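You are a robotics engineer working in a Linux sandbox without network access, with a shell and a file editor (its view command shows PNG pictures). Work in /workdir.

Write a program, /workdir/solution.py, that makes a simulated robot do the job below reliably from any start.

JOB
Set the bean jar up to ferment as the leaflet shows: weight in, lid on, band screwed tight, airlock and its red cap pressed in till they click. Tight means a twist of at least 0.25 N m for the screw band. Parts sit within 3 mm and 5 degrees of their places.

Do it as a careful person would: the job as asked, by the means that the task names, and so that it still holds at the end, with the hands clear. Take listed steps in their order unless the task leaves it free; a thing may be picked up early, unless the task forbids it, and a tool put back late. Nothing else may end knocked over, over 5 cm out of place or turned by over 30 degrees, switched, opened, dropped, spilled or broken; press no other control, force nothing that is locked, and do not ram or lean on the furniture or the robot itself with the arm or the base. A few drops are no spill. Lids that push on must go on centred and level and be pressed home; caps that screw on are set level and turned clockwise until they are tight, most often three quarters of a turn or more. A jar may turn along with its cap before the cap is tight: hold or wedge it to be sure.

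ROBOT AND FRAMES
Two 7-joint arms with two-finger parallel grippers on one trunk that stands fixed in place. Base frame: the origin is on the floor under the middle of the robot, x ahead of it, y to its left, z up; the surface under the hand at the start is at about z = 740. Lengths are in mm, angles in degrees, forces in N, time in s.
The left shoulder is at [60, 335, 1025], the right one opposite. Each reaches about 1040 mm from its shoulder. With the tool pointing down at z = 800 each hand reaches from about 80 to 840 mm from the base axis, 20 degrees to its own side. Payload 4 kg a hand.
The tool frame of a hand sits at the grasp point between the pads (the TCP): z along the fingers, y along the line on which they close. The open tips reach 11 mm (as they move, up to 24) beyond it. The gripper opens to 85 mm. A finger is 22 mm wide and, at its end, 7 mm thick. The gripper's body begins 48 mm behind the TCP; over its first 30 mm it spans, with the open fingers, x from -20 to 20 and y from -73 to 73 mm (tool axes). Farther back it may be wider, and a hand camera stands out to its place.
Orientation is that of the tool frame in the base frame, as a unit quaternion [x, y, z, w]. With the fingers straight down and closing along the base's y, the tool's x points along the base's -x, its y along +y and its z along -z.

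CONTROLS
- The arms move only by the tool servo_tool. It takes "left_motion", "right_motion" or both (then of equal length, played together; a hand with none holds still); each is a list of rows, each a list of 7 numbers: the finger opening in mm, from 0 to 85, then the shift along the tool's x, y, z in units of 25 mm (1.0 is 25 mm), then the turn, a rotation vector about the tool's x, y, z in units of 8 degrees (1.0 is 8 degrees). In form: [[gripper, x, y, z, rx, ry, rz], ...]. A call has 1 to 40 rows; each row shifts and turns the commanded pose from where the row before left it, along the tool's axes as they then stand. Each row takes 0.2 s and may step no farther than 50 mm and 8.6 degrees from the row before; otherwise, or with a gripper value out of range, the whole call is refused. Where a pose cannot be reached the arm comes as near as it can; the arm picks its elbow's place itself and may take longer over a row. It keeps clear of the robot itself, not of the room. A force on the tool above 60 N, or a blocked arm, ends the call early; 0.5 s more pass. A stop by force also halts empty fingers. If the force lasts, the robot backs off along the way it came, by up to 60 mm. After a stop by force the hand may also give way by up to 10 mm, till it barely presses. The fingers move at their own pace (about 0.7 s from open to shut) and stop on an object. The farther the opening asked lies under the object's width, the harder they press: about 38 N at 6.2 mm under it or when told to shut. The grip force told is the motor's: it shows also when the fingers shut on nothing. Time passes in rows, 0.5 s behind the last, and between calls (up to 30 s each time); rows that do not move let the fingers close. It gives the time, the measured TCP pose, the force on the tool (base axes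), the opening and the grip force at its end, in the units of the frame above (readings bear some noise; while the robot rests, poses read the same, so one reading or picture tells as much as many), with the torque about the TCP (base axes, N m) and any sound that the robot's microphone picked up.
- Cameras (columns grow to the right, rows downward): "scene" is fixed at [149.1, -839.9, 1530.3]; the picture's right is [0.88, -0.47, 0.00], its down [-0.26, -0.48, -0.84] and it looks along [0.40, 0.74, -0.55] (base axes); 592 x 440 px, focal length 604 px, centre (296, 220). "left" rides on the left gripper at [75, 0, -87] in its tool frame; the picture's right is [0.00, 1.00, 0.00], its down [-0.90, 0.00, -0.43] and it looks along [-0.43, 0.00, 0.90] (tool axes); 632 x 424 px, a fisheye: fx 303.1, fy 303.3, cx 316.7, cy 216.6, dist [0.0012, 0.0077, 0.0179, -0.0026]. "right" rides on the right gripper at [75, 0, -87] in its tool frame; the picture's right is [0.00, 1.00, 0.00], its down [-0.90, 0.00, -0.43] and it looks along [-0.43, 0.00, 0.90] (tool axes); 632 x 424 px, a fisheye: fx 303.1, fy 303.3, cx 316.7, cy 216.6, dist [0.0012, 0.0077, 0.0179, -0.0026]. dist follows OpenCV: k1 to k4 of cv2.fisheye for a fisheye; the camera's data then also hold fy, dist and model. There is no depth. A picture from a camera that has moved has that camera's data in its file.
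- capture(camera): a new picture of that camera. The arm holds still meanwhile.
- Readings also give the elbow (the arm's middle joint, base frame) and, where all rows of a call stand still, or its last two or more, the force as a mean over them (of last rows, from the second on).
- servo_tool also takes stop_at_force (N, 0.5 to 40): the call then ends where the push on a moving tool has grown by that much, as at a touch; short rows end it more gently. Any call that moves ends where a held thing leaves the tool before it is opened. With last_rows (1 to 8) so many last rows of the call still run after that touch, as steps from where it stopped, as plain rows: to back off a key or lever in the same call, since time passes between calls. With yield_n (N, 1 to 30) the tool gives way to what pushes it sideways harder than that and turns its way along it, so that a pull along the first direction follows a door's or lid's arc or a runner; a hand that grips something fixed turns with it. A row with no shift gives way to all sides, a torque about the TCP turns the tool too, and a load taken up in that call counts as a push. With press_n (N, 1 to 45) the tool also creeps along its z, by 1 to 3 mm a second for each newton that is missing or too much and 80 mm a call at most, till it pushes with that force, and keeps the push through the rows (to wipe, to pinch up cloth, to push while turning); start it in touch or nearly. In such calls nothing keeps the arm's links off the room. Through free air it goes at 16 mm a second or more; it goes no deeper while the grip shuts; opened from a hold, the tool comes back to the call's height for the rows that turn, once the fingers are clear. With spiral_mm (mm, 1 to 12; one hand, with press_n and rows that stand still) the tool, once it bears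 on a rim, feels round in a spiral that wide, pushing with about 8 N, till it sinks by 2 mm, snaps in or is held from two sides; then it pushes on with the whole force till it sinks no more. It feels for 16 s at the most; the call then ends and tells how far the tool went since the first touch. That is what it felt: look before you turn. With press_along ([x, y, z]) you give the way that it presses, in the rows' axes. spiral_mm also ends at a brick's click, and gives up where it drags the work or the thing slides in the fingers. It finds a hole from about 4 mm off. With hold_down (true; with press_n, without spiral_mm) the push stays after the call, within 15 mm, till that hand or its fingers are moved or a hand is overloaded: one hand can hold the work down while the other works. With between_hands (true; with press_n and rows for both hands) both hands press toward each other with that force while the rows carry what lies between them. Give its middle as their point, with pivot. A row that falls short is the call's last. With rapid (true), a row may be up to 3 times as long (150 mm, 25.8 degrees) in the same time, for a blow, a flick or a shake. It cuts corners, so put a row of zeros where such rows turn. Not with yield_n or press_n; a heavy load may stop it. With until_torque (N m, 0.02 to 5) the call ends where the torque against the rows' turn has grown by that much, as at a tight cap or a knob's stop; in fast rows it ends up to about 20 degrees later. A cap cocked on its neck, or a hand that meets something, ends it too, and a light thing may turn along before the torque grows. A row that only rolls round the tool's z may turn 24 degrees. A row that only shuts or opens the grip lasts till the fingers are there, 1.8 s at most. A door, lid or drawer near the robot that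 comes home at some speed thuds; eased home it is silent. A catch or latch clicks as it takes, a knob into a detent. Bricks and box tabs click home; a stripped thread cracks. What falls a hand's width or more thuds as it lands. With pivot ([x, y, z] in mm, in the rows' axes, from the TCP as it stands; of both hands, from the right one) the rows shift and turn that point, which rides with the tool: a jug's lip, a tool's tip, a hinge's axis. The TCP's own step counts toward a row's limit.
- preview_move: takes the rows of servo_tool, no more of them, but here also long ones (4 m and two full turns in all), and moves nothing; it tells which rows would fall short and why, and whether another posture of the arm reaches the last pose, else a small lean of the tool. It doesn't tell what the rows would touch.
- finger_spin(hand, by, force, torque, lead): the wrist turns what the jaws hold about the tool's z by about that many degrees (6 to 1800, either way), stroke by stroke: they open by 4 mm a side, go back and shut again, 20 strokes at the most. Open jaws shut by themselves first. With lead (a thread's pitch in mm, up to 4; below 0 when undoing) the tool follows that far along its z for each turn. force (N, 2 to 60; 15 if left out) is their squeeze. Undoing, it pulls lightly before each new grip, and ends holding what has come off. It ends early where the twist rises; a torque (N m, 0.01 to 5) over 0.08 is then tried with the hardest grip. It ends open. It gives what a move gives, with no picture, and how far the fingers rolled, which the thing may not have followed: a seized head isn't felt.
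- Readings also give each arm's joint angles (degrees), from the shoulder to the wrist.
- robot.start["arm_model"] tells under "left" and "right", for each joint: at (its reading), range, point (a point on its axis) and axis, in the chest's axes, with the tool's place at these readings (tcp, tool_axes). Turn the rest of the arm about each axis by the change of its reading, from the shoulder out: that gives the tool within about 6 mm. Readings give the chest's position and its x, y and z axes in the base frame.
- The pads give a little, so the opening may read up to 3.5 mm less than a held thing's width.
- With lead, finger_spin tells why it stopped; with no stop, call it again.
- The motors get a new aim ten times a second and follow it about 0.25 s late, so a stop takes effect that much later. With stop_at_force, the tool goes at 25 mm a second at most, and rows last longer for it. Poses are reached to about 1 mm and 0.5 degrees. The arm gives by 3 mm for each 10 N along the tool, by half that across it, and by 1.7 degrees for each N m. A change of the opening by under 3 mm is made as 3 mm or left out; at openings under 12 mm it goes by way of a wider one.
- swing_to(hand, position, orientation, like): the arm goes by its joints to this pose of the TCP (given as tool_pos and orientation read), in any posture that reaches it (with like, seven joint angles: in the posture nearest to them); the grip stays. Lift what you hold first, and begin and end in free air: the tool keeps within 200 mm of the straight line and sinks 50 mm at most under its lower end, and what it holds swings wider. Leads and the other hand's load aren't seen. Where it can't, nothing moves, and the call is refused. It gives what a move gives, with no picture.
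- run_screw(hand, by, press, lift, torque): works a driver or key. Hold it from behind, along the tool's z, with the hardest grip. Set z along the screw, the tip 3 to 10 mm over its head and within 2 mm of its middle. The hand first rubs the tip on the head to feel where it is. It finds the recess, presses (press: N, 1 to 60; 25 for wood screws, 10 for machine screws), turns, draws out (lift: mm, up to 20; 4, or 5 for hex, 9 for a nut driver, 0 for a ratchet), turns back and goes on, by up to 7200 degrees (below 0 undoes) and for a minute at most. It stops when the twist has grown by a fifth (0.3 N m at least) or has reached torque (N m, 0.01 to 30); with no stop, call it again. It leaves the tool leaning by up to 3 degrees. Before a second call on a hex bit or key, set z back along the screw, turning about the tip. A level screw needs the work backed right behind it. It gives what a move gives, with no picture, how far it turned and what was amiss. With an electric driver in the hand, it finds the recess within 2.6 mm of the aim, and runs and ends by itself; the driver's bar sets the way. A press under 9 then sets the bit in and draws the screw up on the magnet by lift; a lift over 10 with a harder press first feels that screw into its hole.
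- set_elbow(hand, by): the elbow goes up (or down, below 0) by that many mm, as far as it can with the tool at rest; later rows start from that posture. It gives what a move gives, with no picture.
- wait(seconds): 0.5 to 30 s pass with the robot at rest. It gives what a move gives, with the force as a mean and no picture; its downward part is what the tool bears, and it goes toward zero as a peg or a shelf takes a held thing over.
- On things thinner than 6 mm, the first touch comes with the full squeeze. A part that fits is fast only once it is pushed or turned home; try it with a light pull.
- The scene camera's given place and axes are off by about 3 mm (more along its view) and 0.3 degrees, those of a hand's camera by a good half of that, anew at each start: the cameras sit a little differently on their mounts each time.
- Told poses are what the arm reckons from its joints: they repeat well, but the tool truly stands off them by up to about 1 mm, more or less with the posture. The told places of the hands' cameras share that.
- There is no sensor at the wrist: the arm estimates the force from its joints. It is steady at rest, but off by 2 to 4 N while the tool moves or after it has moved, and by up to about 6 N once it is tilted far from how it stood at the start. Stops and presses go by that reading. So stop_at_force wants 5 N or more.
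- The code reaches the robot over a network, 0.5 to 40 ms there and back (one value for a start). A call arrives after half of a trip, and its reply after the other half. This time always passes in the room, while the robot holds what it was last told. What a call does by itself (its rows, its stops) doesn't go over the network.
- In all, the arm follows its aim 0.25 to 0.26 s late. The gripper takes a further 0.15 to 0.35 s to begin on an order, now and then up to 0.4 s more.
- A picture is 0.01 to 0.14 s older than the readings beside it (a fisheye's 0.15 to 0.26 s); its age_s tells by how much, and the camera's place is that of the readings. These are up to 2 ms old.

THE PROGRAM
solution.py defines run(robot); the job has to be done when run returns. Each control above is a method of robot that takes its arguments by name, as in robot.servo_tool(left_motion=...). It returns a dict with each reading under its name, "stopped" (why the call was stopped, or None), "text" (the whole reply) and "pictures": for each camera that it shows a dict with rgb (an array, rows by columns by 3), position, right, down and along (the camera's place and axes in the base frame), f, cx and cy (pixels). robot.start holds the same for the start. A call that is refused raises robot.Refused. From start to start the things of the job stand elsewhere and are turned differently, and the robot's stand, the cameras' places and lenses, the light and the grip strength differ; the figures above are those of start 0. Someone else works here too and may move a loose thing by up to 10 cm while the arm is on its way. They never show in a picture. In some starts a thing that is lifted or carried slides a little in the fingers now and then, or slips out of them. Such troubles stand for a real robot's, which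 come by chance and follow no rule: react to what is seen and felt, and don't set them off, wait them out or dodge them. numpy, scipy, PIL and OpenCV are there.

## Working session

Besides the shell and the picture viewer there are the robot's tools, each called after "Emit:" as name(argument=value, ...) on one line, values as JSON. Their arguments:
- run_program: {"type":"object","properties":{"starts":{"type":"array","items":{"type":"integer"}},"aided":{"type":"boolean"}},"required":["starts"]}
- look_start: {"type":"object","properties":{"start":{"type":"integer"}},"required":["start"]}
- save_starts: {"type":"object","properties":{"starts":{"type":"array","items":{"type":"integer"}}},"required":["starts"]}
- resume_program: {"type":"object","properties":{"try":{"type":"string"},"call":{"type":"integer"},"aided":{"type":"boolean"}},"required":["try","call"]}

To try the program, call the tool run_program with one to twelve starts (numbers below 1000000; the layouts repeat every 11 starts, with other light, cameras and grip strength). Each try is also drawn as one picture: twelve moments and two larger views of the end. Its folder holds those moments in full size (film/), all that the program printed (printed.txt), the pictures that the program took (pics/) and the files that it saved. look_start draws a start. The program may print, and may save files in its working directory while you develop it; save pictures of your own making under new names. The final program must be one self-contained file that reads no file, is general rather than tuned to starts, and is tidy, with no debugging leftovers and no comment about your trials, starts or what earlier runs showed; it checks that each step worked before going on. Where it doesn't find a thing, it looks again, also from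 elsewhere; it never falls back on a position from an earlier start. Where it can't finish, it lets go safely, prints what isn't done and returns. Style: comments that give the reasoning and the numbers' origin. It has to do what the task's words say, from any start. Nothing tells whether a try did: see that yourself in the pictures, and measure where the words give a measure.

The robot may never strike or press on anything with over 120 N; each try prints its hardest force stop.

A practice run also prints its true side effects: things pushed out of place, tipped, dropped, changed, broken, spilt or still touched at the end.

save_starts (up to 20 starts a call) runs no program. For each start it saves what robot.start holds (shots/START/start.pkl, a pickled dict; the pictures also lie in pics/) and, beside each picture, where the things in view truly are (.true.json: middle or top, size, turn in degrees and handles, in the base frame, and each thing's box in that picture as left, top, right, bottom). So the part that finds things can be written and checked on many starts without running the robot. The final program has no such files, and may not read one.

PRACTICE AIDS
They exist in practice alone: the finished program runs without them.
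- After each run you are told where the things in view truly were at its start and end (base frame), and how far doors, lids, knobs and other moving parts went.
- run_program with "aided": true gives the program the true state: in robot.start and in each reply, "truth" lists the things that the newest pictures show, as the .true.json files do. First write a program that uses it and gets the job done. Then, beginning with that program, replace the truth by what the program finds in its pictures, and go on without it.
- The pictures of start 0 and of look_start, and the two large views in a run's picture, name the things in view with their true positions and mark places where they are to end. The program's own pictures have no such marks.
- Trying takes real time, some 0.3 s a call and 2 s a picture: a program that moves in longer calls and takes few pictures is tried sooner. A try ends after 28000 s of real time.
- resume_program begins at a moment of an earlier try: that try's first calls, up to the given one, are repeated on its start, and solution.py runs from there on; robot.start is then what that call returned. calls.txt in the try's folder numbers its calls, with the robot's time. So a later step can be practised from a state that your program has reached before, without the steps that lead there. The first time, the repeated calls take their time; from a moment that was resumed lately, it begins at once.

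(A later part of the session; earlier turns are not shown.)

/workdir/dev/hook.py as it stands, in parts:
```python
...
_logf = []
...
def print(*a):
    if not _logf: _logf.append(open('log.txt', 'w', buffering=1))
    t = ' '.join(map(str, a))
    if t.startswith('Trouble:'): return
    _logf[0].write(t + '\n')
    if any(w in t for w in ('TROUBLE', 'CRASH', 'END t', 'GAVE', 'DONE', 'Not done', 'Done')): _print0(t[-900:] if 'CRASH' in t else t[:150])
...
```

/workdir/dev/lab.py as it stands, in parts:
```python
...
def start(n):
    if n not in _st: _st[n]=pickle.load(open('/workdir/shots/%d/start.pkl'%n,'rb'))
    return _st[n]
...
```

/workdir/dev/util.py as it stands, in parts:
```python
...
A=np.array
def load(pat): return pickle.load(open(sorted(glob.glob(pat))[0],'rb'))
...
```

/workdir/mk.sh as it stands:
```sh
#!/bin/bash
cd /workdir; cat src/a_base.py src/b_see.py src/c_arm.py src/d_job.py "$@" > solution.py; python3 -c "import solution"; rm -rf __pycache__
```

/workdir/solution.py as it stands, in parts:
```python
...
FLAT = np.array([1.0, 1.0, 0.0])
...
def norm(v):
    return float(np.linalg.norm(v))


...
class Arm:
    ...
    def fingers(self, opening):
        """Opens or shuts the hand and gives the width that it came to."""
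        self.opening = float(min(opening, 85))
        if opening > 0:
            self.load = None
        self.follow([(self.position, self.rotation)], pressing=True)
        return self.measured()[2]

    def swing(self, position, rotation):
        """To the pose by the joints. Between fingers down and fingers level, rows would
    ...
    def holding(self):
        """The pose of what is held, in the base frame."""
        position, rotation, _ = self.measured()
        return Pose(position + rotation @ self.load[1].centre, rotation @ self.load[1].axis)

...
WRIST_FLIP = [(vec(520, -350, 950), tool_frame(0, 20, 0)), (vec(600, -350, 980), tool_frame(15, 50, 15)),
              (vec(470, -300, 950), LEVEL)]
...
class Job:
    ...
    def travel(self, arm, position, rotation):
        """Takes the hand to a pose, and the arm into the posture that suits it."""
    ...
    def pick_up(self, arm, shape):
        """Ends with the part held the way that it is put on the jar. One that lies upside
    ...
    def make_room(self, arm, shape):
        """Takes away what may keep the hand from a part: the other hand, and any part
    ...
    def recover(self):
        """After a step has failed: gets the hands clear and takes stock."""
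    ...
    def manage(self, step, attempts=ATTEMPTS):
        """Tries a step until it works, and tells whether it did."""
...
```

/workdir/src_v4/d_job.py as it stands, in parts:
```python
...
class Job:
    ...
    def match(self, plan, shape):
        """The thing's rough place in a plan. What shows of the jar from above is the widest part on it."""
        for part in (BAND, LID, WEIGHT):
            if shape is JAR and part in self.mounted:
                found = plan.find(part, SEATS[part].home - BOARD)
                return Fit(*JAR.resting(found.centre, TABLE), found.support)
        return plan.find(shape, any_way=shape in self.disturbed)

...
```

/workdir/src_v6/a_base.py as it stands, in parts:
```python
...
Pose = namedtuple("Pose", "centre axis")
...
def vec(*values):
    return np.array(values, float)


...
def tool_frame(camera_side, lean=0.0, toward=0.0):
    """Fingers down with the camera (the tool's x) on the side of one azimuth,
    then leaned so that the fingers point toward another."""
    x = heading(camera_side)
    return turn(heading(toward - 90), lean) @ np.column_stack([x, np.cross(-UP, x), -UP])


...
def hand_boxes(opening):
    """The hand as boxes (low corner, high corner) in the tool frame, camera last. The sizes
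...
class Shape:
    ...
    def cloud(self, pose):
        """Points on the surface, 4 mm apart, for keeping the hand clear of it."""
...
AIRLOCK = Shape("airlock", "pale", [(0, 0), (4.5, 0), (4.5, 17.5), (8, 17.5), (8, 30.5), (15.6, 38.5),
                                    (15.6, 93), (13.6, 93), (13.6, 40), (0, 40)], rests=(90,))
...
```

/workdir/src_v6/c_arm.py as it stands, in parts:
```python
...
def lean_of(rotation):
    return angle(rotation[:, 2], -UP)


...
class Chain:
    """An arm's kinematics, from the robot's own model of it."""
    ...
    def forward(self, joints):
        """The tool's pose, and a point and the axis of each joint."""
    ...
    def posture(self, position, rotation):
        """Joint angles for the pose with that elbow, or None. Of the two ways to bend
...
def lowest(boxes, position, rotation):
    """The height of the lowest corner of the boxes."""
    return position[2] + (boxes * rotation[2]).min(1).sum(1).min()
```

View /workdir/runs/044_start102/film.png

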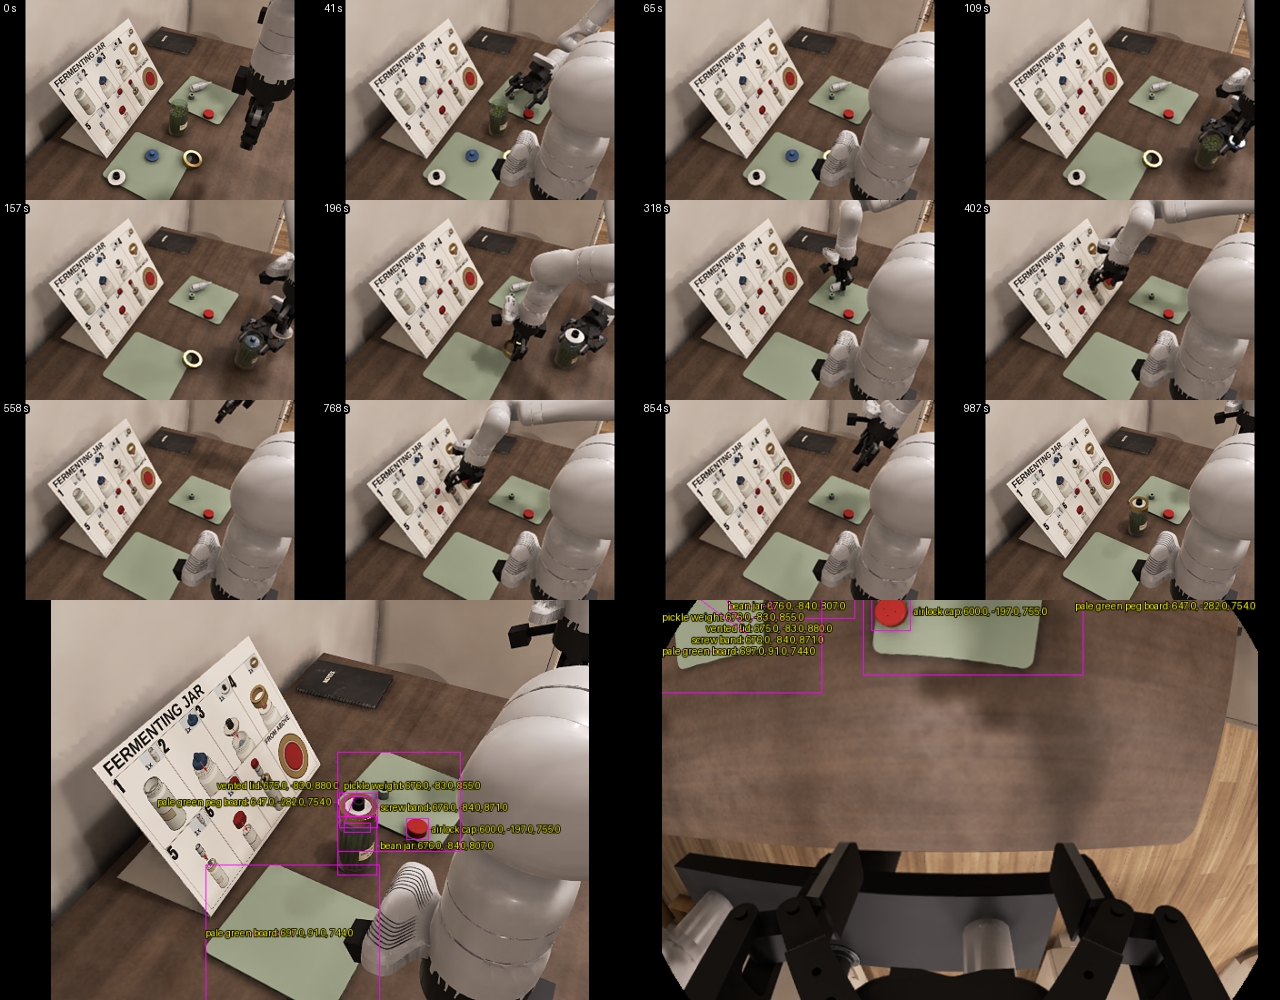

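```bash
cd /workdir && sed -n 165,215p runs/044_start102/calls.txt | tr '\n' ';' | cut -c1-1800; echo; ls runs/044_start102/pics | head -100 | tr '\n' ' ' | cut -c1-1500; ls runs/044_start102/film; python3 - <<'E'
import json,glob
for f in sorted(glob.glob('/workdir/runs/044_start102/pics/*.json'))[34:50]:
    d=json.load(open(f)); print(f[-18:], [round(x) for x in d['position']])
E
```

```text
165 281.1 s wait;166 281.2 s capture;167 284.1 s servo_tool;168 285.2 s servo_tool;169 286.7 s servo_tool;170 289.2 s servo_tool;171 293.6 s swing_to;172 296.6 s swing_to;173 298.0 s servo_tool;174 300.9 s servo_tool;175 301.9 s wait;176 301.9 s capture;177 303.9 s servo_tool;178 304.9 s wait;179 304.9 s capture;180 308.8 s servo_tool;181 310.9 s servo_tool;182 311.6 s servo_tool;183 312.7 s wait;184 312.7 s capture;185 315.5 s servo_tool;186 316.6 s wait;187 316.6 s capture;188 318.3 s servo_tool;189 319.7 s servo_tool;190 320.7 s wait;191 320.7 s capture;192 324.3 s servo_tool;193 326.8 s swing_to;194 328.1 s swing_to;195 331.1 s swing_to;196 331.9 s servo_tool;197 333.6 s servo_tool;198 334.9 s servo_tool;199 335.9 s wait;200 336.0 s capture;201 337.2 s servo_tool;202 338.2 s wait;203 338.2 s capture;204 341.8 s servo_tool;205 342.8 s wait;206 342.9 s capture;207 346.4 s servo_tool;208 347.4 s wait;209 347.4 s capture;210 351.0 s servo_tool;211 352.0 s wait;212 352.0 s capture;213 356.3 s servo_tool;214 357.3 s wait;215 357.3 s capture;

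000_left.json 000_left.png 000_right.json 000_right.png 000_scene.json 000_scene.png 004_left.json 004_left.png 008_right.json 008_right.png 013_right.json 013_right.png 016_right.json 016_right.png 026_right.json 026_right.png 029_right.json 029_right.png 033_right.json 033_right.png 036_right.json 036_right.png 044_right.json 044_right.png 052_right.json 052_right.png 056_right.json 056_right.png 059_right.json 059_right.png 063_right.json 063_right.png 069_left.json 069_left.png 072_left.json 072_left.png 078_left.json 078_left.png 082_left.json 082_left.png 086_left.json 086_left.png 090_left.json 090_left.png 101_left.json 101_left.png 104_left.json 104_left.png 108_left.json 108_left.png 111_left.json 111_left.png 117_left.json 117_left.png 120_left.json 120_left.png 125_left.json 125_left.png 130_left.json 130_left.png 140_left.json 140_left.png 144_left.json 144_left.png 147_left.json 147_left.png 150_left.json 150_left.png 156_left.json 156_left.png 159_left.json 159_left.png 164_left.json 164_left.png 167_left.json 167_left.png 178_left.json 178_left.png 181_left.json 181_left.png 192_left.json 192_left.png 195_left.json 195_left.png 207_right.json 207_right.png 210_right.json 210_right.png 215_right.json 215_right.png 218_right.json 218_right.png 223_right.json 223_right.png 233_right.json 233_right.png 236_right.json 236_right.png 239_right.json 239_right.png 
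00_0s.png
01_41s.png
02_65s.png
03_109s.png
04_157s.png
05_196s.png
06_318s.png
07_402s.png
08_558s.png
09_768s.png
10_854s.png
11_987s.png
pics/156_left.json [621, 32, 923]
pics/159_left.json [630, 36, 868]
pics/164_left.json [630, 35, 924]
pics/167_left.json [442, -64, 1025]
pics/178_left.json [440, -152, 1042]
pics/181_left.json [520, -77, 1042]
pics/192_left.json [521, -78, 1042]
pics/195_left.json [440, -152, 1042]
ics/207_right.json [755, -278, 930]
ics/210_right.json [756, -386, 930]
ics/215_right.json [730, -270, 918]
ics/218_right.json [730, -270, 862]
ics/223_right.json [730, -270, 917]
ics/233_right.json [675, -314, 961]
ics/236_right.json [669, -425, 962]
ics/239_right.json [630, -162, 1130]
```

```bash
cd /workdir/dev && cat > k3.py <<'E'
from lab import *
LEVEL=tool_frame(70,90,70)
def test(n,poses,slid=0):
    s=start(n); ch=Chain(s['arm_model']['right'],A(s['chest position'],float),A(s['chest axes'],float))
    J=[ch.posture(*p) for p in poses]
    if any(j is None for j in J): print('none',J); return
    pts=AIRLOCK.cloud(Pose(vec(-5.5-slid,0,11),vec(1,0,0))); load=np.array([[pts.min(0),pts.max(0)]])
    hb=hand_boxes(32)
    for (a,b),(p,q) in zip(zip(J,J[1:]),zip(poses,poses[1:])):
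        out=[]
        for t in np.linspace(0,1,21):
            at,R,P,_=ch.forward(a+(b-a)*t)
            out.append([*at,lowest(hb,at,R),lowest(load,at,R),P[3,2],P[5,2],lean_of(R)])
        o=np.array(out); print('  J',a.round().astype(int),'->',b.round().astype(int),'x %.0f..%.0f y %.0f..%.0f z %.0f..%.0f hand %.0f load %.0f elbow %.0f wrist %.0f'%(o[:,0].min(),o[:,0].max(),o[:,1].min(),o[:,1].max(),o[:,2].min(),o[:,2].max(),o[:,3].min(),o[:,4].min(),o[:,5].min(),o[:,6].min()))
F=lambda a,b,c:[(vec(*a),tool_frame(0,20,0)),(vec(*b),tool_frame(15,50,15)),(vec(*c),LEVEL)]
for nm,p in dict(now=F((520,-350,950),(600,-350,980),(470,-300,950)),low=F((520,-350,850),(600,-350,880),(470,-300,850)),
   low2=F((580,-330,840),(640,-330,850),(560,-300,860)),low3=F((600,-320,835),(660,-320,845),(600,-280,860)),low4=F((620,-320,835),(700,-320,845),(620,-280,860))).items():
    print(nm); test(0,p)
E
python3 k3.py
```

```text
now
  J [-36  19 -42 112  24  35 -19] -> [-44  22 -38 123  54 -11 -28] x 520..600 y -374..-350 z 950..980 hand 924 load 904 elbow 1416 wrist 1179
  J [-44  22 -38 123  54 -11 -28] -> [-52  58 -16 114 115 -81 -14] x 469..623 y -350..-299 z 949..980 hand 893 load 894 elbow 1251 wrist 950
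low
  J [-25  29 -29 120  46  19 -40] -> [-33  36 -25 129  24 -28   8] x 520..600 y -350..-320 z 846..880 hand 818 load 797 elbow 1368 wrist 1079
  J [-33  36 -25 129  24 -28   8] -> [-50  72 -13 108 117 -79  -6] x 470..638 y -352..-300 z 850..881 hand 793 load 798 elbow 1156 wrist 850
low2
  J [-17  35 -25 110  41  22 -37] -> [-25  42 -21 123  18 -29  11] x 580..640 y -330..-298 z 829..850 hand 800 load 778 elbow 1340 wrist 1049
  J [-25  42 -21 123  18 -29  11] -> [-42  72 -14  95 111 -82 -17] x 559..705 y -333..-297 z 850..888 hand 803 load 793 elbow 1157 wrist 860
low3
  J [-15  37 -24 106  40  23 -36] -> [-23  43 -21 120  16 -28  11] x 600..660 y -320..-287 z 824..845 hand 795 load 773 elbow 1332 wrist 1044
  J [-23  43 -21 120  16 -28  11] -> [-38  73 -14  90 107 -82 -20] x 599..734 y -322..-278 z 845..890 hand 803 load 788 elbow 1151 wrist 860
low4
  J [-14  39 -23 102  36  25 -33] -> [-21  45 -20 113  18 -23   8] x 620..700 y -320..-294 z 825..845 hand 798 load 774 elbow 1322 wrist 1044
  J [-21  45 -20 113  18 -23   8] -> [-36  74 -14  86 106 -83 -23] x 619..767 y -326..-279 z 845..888 hand 803 load 788 elbow 1145 wrist 860
```

```bash
cd /workdir && cat > dev/roll.py <<'E'


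# ======== development: drops the airlock over and over to measure how far it rolls (not part of the final program)
_FL = dict(high=list(WRIST_FLIP),
           low=[(vec(580, -330, 860), tool_frame(0, 20, 0)), (vec(640, -330, 870), tool_frame(15, 50, 15)), (vec(560, -300, 875), LEVEL)])
_R = dict(drop=None)
_grasp0 = Job.plan_grasp
def _pg(self, arm, shape, pose):
    if _R['drop'] and shape is AIRLOCK:
        kind, phase, at = _R['drop']; _R['drop'] = None
        _logf[0].write('ROLL %s %d from %s to %s dist %.0f\n' % (kind, phase, at, pose.centre, norm((pose.centre - at) * FLAT)))
    return _grasp0(self, arm, shape, pose)
Job.plan_grasp = _pg
def _run0(robot):
    job = Job(robot); arm = job.right
    rng = np.random.default_rng(int(robot.start['pictures']['left']['rgb'].astype(np.int64).sum()) % 100000)
    for step in (job.survey, job.hold_jar, job.leave_jar): job.manage(step)
    def take():
        try: job.pick_up(arm, AIRLOCK)
        except Unreachable:
            job.make_room(arm, AIRLOCK); raise
    for k in range(19):
        if not job.manage(take, 4):
            print('DONE LOST', k, _R['drop']); break
        if k == 18: break
        kind, phase = ('low', 'high')[k % 2], (k // 2) % 3
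        poses = [(p + vec(*rng.uniform(-8, 8, 2), 0), r) for p, r in _FL[kind]]
        def drop():
            job.travel(arm, *poses[0])
            for pose in poses[1:phase + 1]: arm.swing(*pose)
            at = arm.holding().centre
            robot.servo_tool(right_motion=[[55, 0, 0, 0, 0, 0, 0]] * 3)
            _R['drop'] = kind, phase, at
            arm.lost, arm.load = (AIRLOCK, at), None
            arm.fingers(85)
        try: drop()
        except Trouble: pass
        try:
            if not arm.level and lean_of(arm.rotation) > 35: arm.swing(*poses[0])
            job.recover()
        except Trouble: pass
_print1 = print
def print(*a):
    t = ' '.join(map(str, a))
    if 'TROUBLE' in t: _logf[0].write(t + '\n')
    else: _print1(t)
E
cp solution.py final_v6.py; ./mk.sh dev/hook.py dev/roll.py
```

```text
(no output)
```

Emit:
run_program(starts=[0,1,2,3,4,5,6,7,8,9,10], aided=true)

```text
start 0: the program ran to its end; ended at 1000 s after 691 calls; force stops 0; side effects: ferment airlock on the floor; picture: runs/045_start0/film.png
truly, at the start (base frame, mm): bean jar middle [660.0, -24.0, 807.0], turned -70.0 degrees; pickle weight middle [619.0, 216.0, 761.0], turned -174.0 degrees; vented lid middle [674.0, 282.0, 759.0], turned 83.0 degrees; screw band middle [584.0, 119.0, 755.0], turned -170.0 degrees; airlock middle [653.0, -143.0, 764.0], turned -107.0 degrees; airlock cap middle [732.0, -229.0, 755.0], turned -171.0 degrees; pale green peg board middle [685.0, -196.0, 754.0], turned -95.0 degrees; pale green board middle [698.0, 182.0, 744.0], turned -99.0 degrees
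truly, at the end (base frame, mm): bean jar middle [480.0, -40.0, 807.0], turned -69.0 degrees; pickle weight middle [619.0, 216.0, 761.0], turned -174.0 degrees; vented lid middle [674.0, 282.0, 759.0], turned 83.0 degrees; screw band middle [584.0, 119.0, 755.0], turned -170.0 degrees; airlock middle [689.0, -824.0, 16.0], turned 122.0 degrees; airlock cap middle [732.0, -229.0, 755.0], turned -171.0 degrees; pale green peg board middle [685.0, -196.0, 754.0], turned -95.0 degrees; pale green board middle [698.0, 182.0, 744.0], turned -99.0 degrees
DONE LOST 7 ('low', 0, array([574.9, -326.5, 842.5]))
END t 1000 calls 684 pics 195

start 1: the program ran to its end; ended at 400 s after 264 calls; force stops 0; side effects: ferment airlock on the floor; picture: runs/045_start1/film.png
truly, at the start (base frame, mm): bean jar middle [657.0, -65.0, 807.0], turned -110.0 degrees; pickle weight middle [725.0, 83.0, 761.0], turned -40.0 degrees; vented lid middle [785.0, 192.0, 759.0], turned 16.0 degrees; screw band middle [577.0, 122.0, 757.0], turned 121.0 degrees; airlock middle [648.0, -342.0, 764.0], turned 165.0 degrees; airlock cap middle [740.0, -255.0, 755.0], turned 86.0 degrees; pale green board middle [689.0, 114.0, 744.0], turned -93.0 degrees; pale green peg board middle [655.0, -258.0, 754.0], turned -102.0 degrees
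truly, at the end (base frame, mm): bean jar middle [481.0, -40.0, 807.0], turned -109.0 degrees; pickle weight middle [725.0, 83.0, 761.0], turned -40.0 degrees; vented lid middle [785.0, 192.0, 759.0], turned 16.0 degrees; screw band middle [577.0, 122.0, 757.0], turned 121.0 degrees; airlock middle [747.0, -1159.0, 16.0], turned 93.0 degrees; airlock cap middle [740.0, -255.0, 755.0], turned 86.0 degrees; pale green peg board middle [655.0, -258.0, 754.0], turned -102.0 degrees; pale green board middle [689.0, 114.0, 744.0], turned -93.0 degrees
DONE LOST 2 ('high', 0, array([512.6, -352.0, 935.5]))
END t 400 calls 262 pics 71

start 2: the program ran to its end; ended at 589 s after 436 calls; force stops 0; side effects: none; picture: runs/045_start2/film.png
truly, at the start (base frame, mm): bean jar middle [729.0, -91.0, 807.0], turned -74.0 degrees; pickle weight middle [770.0, 90.0, 761.0], turned -16.0 degrees; vented lid middle [627.0, 19.0, 756.0], turned -161.0 degrees; screw band middle [669.0, 142.0, 757.0], turned 18.0 degrees; airlock middle [743.0, -195.0, 764.0], turned -109.0 degrees; airlock cap middle [708.0, -350.0, 755.0], turned 172.0 degrees
truly, at the end (base frame, mm): bean jar middle [470.0, -50.0, 807.0], turned -121.0 degrees; pickle weight middle [770.0, 90.0, 761.0], turned -16.0 degrees; vented lid middle [627.0, 19.0, 756.0], turned -161.0 degrees; screw band middle [669.0, 142.0, 757.0], turned 18.0 degrees; airlock middle [479.0, -103.0, 756.0], turned 130.0 degrees; airlock cap middle [708.0, -353.0, 755.0], turned 172.0 degrees; pale green peg board middle [730.0, -272.0, 754.0], turned -94.0 degrees; pale green board middle [746.0, 110.0, 744.0], turned -90.0 degrees
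DONE LOST 9 None
END t 590 calls 428 pics 98

start 3: the program ran to its end; ended at 1007 s after 720 calls; force stops 0; side effects: none; picture: runs/045_start3/film.png
truly, at the start (base frame, mm): bean jar middle [675.0, -85.0, 807.0], turned -100.0 degrees; pickle weight middle [702.0, 56.0, 761.0], turned -118.0 degrees; vented lid middle [761.0, 174.0, 759.0], turned -16.0 degrees; screw band middle [581.0, 15.0, 755.0], turned -164.0 degrees; airlock middle [677.0, -331.0, 764.0], turned 150.0 degrees; airlock cap middle [600.0, -197.0, 755.0], turned 26.0 degrees; pale green peg board middle [647.0, -282.0, 754.0], turned -97.0 degrees
truly, at the end (base frame, mm): bean jar middle [427.0, -61.0, 807.0], turned -101.0 degrees; pickle weight middle [702.0, 56.0, 761.0], turned -118.0 degrees; vented lid middle [761.0, 174.0, 759.0], turned -16.0 degrees; screw band middle [581.0, 15.0, 755.0], turned -164.0 degrees; airlock middle [114.0, -142.0, 62.0], turned -64.0 degrees; airlock cap middle [601.0, -198.0, 755.0], turned 26.0 degrees; pale green peg board middle [649.0, -282.0, 754.0], turned -97.0 degrees; pale green board middle [697.0, 91.0, 744.0], turned -92.0 degrees
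DONE LOST 14 ('high', 0, array([511.6, -350.8, 934.8]))
END t 1007 calls 709 pics 181

start 4: the program ran to its end; ended at 830 s after 572 calls; force stops 0; side effects: ferment airlock on the floor; picture: runs/045_start4/film.png
truly, at the start (base frame, mm): bean jar middle [661.0, -13.0, 807.0], turned -105.0 degrees; pickle weight middle [766.0, 251.0, 761.0], turned 171.0 degrees; vented lid middle [582.0, 176.0, 759.0], turned 99.0 degrees; screw band middle [727.0, 125.0, 757.0], turned 172.0 degrees; airlock middle [710.0, -279.0, 764.0], turned 137.0 degrees; airlock cap middle [793.0, -138.0, 752.0], turned -126.0 degrees
truly, at the end (base frame, mm): bean jar middle [480.0, -41.0, 807.0], turned -102.0 degrees; pickle weight middle [766.0, 251.0, 761.0], turned 171.0 degrees; vented lid middle [582.0, 176.0, 759.0], turned 99.0 degrees; screw band middle [727.0, 125.0, 757.0], turned 172.0 degrees; airlock middle [-464.0, -757.0, 16.0], turned -140.0 degrees; airlock cap middle [793.0, -138.0, 752.0], turned -126.0 degrees; pale green peg board middle [676.0, -231.0, 754.0], turned -96.0 degrees; pale green board middle [680.0, 164.0, 744.0], turned -79.0 degrees
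DONE LOST 7 ('low', 0, array([573.7, -336.2, 844.9]))
END t 830 calls 565 pics 155

start 5: the program ran to its end; ended at 1094 s after 768 calls; force stops 0; side effects: ferment airlock is still touched; picture: runs/045_start5/film.png
truly, at the start (base frame, mm): bean jar middle [710.0, -114.0, 807.0], turned -80.0 degrees; pickle weight middle [864.0, 28.0, 759.0], turned -165.0 degrees; vented lid middle [710.0, 179.0, 759.0], turned 178.0 degrees; screw band middle [682.0, 24.0, 757.0], turned -164.0 degrees; airlock middle [711.0, -376.0, 764.0], turned 42.0 degrees; airlock cap middle [781.0, -325.0, 755.0], turned 180.0 degrees; pale green peg board middle [742.0, -282.0, 754.0], turned -89.0 degrees
truly, at the end (base frame, mm): bean jar middle [479.0, -40.0, 807.0], turned -80.0 degrees; pickle weight middle [864.0, 28.0, 759.0], turned -165.0 degrees; vented lid middle [710.0, 179.0, 759.0], turned 178.0 degrees; screw band middle [682.0, 24.0, 757.0], turned -164.0 degrees; airlock middle [547.0, -306.0, 811.0], turned -105.0 degrees; airlock cap middle [500.0, -260.0, 747.0], turned -111.0 degrees; pale green peg board middle [742.0, -282.0, 754.0], turned -89.0 degrees; pale green board middle [746.0, 110.0, 744.0], turned -90.0 degrees
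END t 1094 calls 750 pics 172

start 6: the program ran to its end; ended at 980 s after 700 calls; force stops 0; side effects: ferment airlock is still touched; picture: runs/045_start6/film.png
truly, at the start (base frame, mm): bean jar middle [660.0, -59.0, 807.0], turned -81.0 degrees; pickle weight middle [616.0, 89.0, 761.0], turned -116.0 degrees; vented lid middle [758.0, 255.0, 759.0], turned 121.0 degrees; screw band middle [604.0, 188.0, 757.0], turned -15.0 degrees; airlock middle [646.0, -342.0, 764.0], turned 5.0 degrees; airlock cap middle [607.0, -228.0, 755.0], turned 135.0 degrees
truly, at the end (base frame, mm): bean jar middle [481.0, -40.0, 807.0], turned -80.0 degrees; pickle weight middle [616.0, 89.0, 761.0], turned -116.0 degrees; vented lid middle [758.0, 255.0, 759.0], turned 121.0 degrees; screw band middle [604.0, 188.0, 757.0], turned -15.0 degrees; airlock middle [434.0, -403.0, 811.0], turned 160.0 degrees; airlock cap middle [602.0, -241.0, 755.0], turned 139.0 degrees; pale green peg board middle [692.0, -247.0, 754.0], turned -86.0 degrees; pale green board middle [689.0, 171.0, 744.0], turned -93.0 degrees
END t 980 calls 684 pics 161

start 7: the program ran to its end; ended at 720 s after 505 calls; force stops 0; side effects: ferment airlock on the floor; picture: runs/045_start7/film.png
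truly, at the start (base frame, mm): bean jar middle [711.0, 39.0, 807.0], turned -110.0 degrees; pickle weight middle [845.0, 106.0, 758.0], turned -99.0 degrees; vented lid middle [707.0, 261.0, 759.0], turned 72.0 degrees; screw band middle [655.0, 170.0, 757.0], turned -171.0 degrees; airlock middle [706.0, -254.0, 764.0], turned 56.0 degrees; airlock cap middle [625.0, -151.0, 753.0], turned -80.0 degrees; pale green board middle [727.0, 203.0, 744.0], turned -86.0 degrees
truly, at the end (base frame, mm): bean jar middle [480.0, -40.0, 807.0], turned -109.0 degrees; pickle weight middle [845.0, 106.0, 758.0], turned -99.0 degrees; vented lid middle [707.0, 261.0, 759.0], turned 72.0 degrees; screw band middle [655.0, 170.0, 757.0], turned -171.0 degrees; airlock middle [770.0, -996.0, 16.0], turned -172.0 degrees; airlock cap middle [625.0, -151.0, 753.0], turned -80.0 degrees; pale green board middle [727.0, 203.0, 744.0], turned -86.0 degrees; pale green peg board middle [746.0, -190.0, 754.0], turned -90.0 degrees
DONE LOST 3 ('low', 1, array([646.9, -333.7, 855.1]))
END t 720 calls 502 pics 148

start 8: the program ran to its end; ended at 462 s after 341 calls; force stops 0; side effects: work table notebook is still touched; picture: runs/045_start8/film.png
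truly, at the start (base frame, mm): bean jar middle [677.0, -80.0, 807.0], turned -83.0 degrees; pickle weight middle [707.0, 84.0, 761.0], turned 102.0 degrees; vented lid middle [785.0, 209.0, 759.0], turned 65.0 degrees; screw band middle [583.0, 75.0, 755.0], turned -46.0 degrees; airlock middle [651.0, -363.0, 764.0], turned -16.0 degrees; airlock cap middle [713.0, -303.0, 755.0], turned -138.0 degrees
truly, at the end (base frame, mm): bean jar middle [469.0, -49.0, 807.0], turned -83.0 degrees; pickle weight middle [707.0, 84.0, 761.0], turned 102.0 degrees; vented lid middle [785.0, 209.0, 759.0], turned 65.0 degrees; screw band middle [583.0, 75.0, 755.0], turned -46.0 degrees; airlock middle [845.0, -454.0, 756.0], turned -75.0 degrees; airlock cap middle [715.0, -302.0, 755.0], turned -138.0 degrees; notebook middle [932.0, -550.0, 746.0], turned -86.0 degrees; pale green peg board middle [689.0, -265.0, 754.0], turned -96.0 degrees; fermenting leaflet middle [956.0, -72.0, 873.0], turned -89.0 degrees; pale green board middle [698.0, 146.0, 744.0], turned -91.0 degrees
DONE LOST 3 None
END t 462 calls 338 pics 89

start 9: the program ran to its end; ended at 1344 s after 927 calls; force stops 0; side effects: ferment airlock on the floor; picture: runs/045_start9/film.png
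truly, at the start (base frame, mm): bean jar middle [690.0, -15.0, 807.0], turned -83.0 degrees; pickle weight middle [704.0, 149.0, 761.0], turned -20.0 degrees; vented lid middle [732.0, 269.0, 759.0], turned 105.0 degrees; screw band middle [604.0, 129.0, 757.0], turned -35.0 degrees; airlock middle [575.0, -249.0, 764.0], turned 36.0 degrees; airlock cap middle [662.0, -168.0, 755.0], turned -97.0 degrees; pale green peg board middle [681.0, -252.0, 754.0], turned -97.0 degrees; pale green board middle [664.0, 195.0, 744.0], turned -78.0 degrees
truly, at the end (base frame, mm): bean jar middle [480.0, -39.0, 807.0], turned -83.0 degrees; pickle weight middle [704.0, 149.0, 761.0], turned -20.0 degrees; vented lid middle [732.0, 269.0, 759.0], turned 105.0 degrees; screw band middle [604.0, 129.0, 757.0], turned -35.0 degrees; airlock middle [521.0, -799.0, 16.0], turned 113.0 degrees; airlock cap middle [662.0, -168.0, 755.0], turned -97.0 degrees; pale green board middle [664.0, 195.0, 744.0], turned -78.0 degrees; pale green peg board middle [681.0, -252.0, 754.0], turned -97.0 degrees
DONE LOST 14 ('high', 0, array([522.4, -344.1, 931.8]))
END t 1344 calls 913 pics 246

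start 10: the program ran to its end; ended at 572 s after 412 calls; force stops 0; side effects: none; picture: runs/045_start10/film.png
truly, at the start (base frame, mm): bean jar middle [723.0, -169.0, 807.0], turned -66.0 degrees; pickle weight middle [623.0, 40.0, 758.0], turned 5.0 degrees; vented lid middle [740.0, 145.0, 759.0], turned -100.0 degrees; screw band middle [765.0, -12.0, 757.0], turned -171.0 degrees; airlock middle [716.0, -359.0, 764.0], turned 43.0 degrees; airlock cap middle [695.0, -267.0, 755.0], turned -155.0 degrees; pale green peg board middle [743.0, -339.0, 754.0], turned -89.0 degrees; pale green board middle [744.0, 58.0, 744.0], turned -77.0 degrees
truly, at the end (base frame, mm): bean jar middle [480.0, -38.0, 807.0], turned -65.0 degrees; pickle weight middle [623.0, 40.0, 758.0], turned 5.0 degrees; vented lid middle [740.0, 145.0, 759.0], turned -100.0 degrees; screw band middle [765.0, -12.0, 757.0], turned -171.0 degrees; airlock middle [868.0, -317.0, 756.0], turned 1.0 degrees; airlock cap middle [684.0, -246.0, 755.0], turned -149.0 degrees; pale green peg board middle [743.0, -339.0, 754.0], turned -89.0 degrees
DONE LOST 10 None
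END t 572 calls 403 pics 95
```

```bash
cd /workdir && cat > dev/t17.py <<'E'
import glob,re,sys,collections,numpy as np
D=collections.defaultdict(list)
for r in sys.argv[1:]:
  for d in sorted(glob.glob('/workdir/runs/%03d_*'%int(r))):
    for l in open(d+'/log.txt'):
        m=re.match(r'ROLL (\w+) (\d) from \[(.*?)\] to \[(.*?)\] dist (\d+)',l)
        if m:
            a,b=(np.array(m.group(k).split(),float) for k in (3,4)); D[m.group(1),m.group(2)].append((int(m.group(5)),b-a))
        m=re.match(r"DONE LOST \d+ \('(\w+)', (\d)",l)
        if m: D[m.group(1),m.group(2)].append((999,np.zeros(3)))
for k in sorted(D): print(k,len(D[k]),' '.join('%d'%d for d,_ in sorted(D[k],key=lambda t:t[0])),'| far:',' '.join('(%d,%d)'%tuple(v[:2]) for d,v in D[k] if 150<d<999))
E
python3 dev/t17.py 45; for s in 2 8 10; do echo == $s; grep "TROUBLE\|ROLL" runs/045_start$s/log.txt | tail -9 | cut -c1-170; done
```

```text
('high', '0') 20 7 9 16 23 32 38 43 50 68 68 77 99 106 112 112 125 152 999 999 999 | far: (151,17)
('high', '1') 14 103 110 121 128 146 172 174 178 199 214 226 264 266 267 | far: (197,-83) (264,35) (171,2) (191,52) (175,-30) (173,-14) (236,117) (-37,-263) (183,-131)
('high', '2') 13 40 42 46 47 49 50 77 81 83 84 99 124 125 | far: 
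('low', '0') 22 0 3 7 12 14 30 32 33 33 35 44 58 70 77 95 119 124 148 186 282 999 999 | far: (-83,-166) (-256,116)
('low', '1') 16 11 25 31 32 34 35 36 42 52 52 134 141 144 237 285 999 | far: (-172,227) (196,-132)
('low', '2') 13 43 43 49 52 57 58 61 62 64 66 79 94 186 | far: (-177,54)
== 2
ROLL low 2 from [564.9 -288.8 866.4] to [549.1 -328.8 755.6] dist 43
ROLL high 2 from [470.3 -287.7 942.5] to [464.8 -387.0 755.6] dist 99
ROLL low 0 from [572.6 -332.6 845.0] to [529.5 -325.7 755.6] dist 44
ROLL high 0 from [512.5 -345.0 934.1] to [550.4 -340.0 755.6] dist 38
ROLL low 1 from [651.9 -330.4 855.6] to [479.7 -103.3 755.6] dist 285
 539.4 #396 TROUBLE plan_grasp<grasp: the right hand cannot get at the airlock
 553.9 #406 TROUBLE plan_grasp<grasp: the right hand cannot get at the airlock
 568.6 #416 TROUBLE plan_grasp<grasp: the right hand cannot get at the airlock
 582.4 #426 TROUBLE plan_grasp<grasp: the right hand cannot get at the airlock
== 8
 313.1 #220 TROUBLE travel<close_views: the right arm did not get where it was sent
 317.4 #226 TROUBLE travel<close_views: the right arm did not get where it was sent
ROLL low 0 from [576.8 -333.4 844.8] to [645.2 -400.0 756.1] dist 95
ROLL high 0 from [524.8 -354.2 934.7] to [619.4 -403.0 755.6] dist 106
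ROLL low 1 from [649.4 -322.2 856.6] to [845.9 -454.6 755.6] dist 237
 422.1 #307 TROUBLE grasp<pick_up: the fingers met something on their way to the airlock
 424.8 #309 TROUBLE back_off<recover: the right arm did not get where it was sent
 442.4 #323 TROUBLE grasp<pick_up: the fingers met something on their way to the airlock
 461.6 #338 TROUBLE grasp<pick_up: the fingers met something on their way to the airlock
== 10
 309.3 #216 TROUBLE travel<drop: the airlock slipped out of the fingers
ROLL low 0 from [586.7 -337.8 845.7] to [553.6 -338.3 755.6] dist 33
ROLL high 0 from [517.9 -350.9 935.0] to [549.2 -347.0 755.6] dist 32
ROLL low 1 from [650.9 -332.2 855.4] to [681.9 -374.3 763.6] dist 52
ROLL high 1 from [603.9 -351.8 966.0] to [868.6 -316.2 755.6] dist 267
 517.9 #371 TROUBLE plan_grasp<grasp: the right hand cannot get at the airlock
 532.6 #381 TROUBLE plan_grasp<grasp: the right hand cannot get at the airlock
 548.4 #391 TROUBLE plan_grasp<grasp: the right hand cannot get at the airlock
 564.8 #401 TROUBLE plan_grasp<grasp: the right hand cannot get at the airlock
```

```bash
cd /workdir && ./mk.sh && md5sum solution.py final_v6.py && wc -l solution.py src/*.py && cat mk.sh
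```

```text
132ed20631eb45d70a45df3d92aae4a6  solution.py
132ed20631eb45d70a45df3d92aae4a6  final_v6.py
  1667 solution.py
   230 src/a_base.py
   393 src/b_see.py
   282 src/c_arm.py
   762 src/d_job.py
  3334 total
#!/bin/bash
cd /workdir; cat src/a_base.py src/b_see.py src/c_arm.py src/d_job.py "$@" > solution.py; python3 -c "import solution"; rm -rf __pycache__
```

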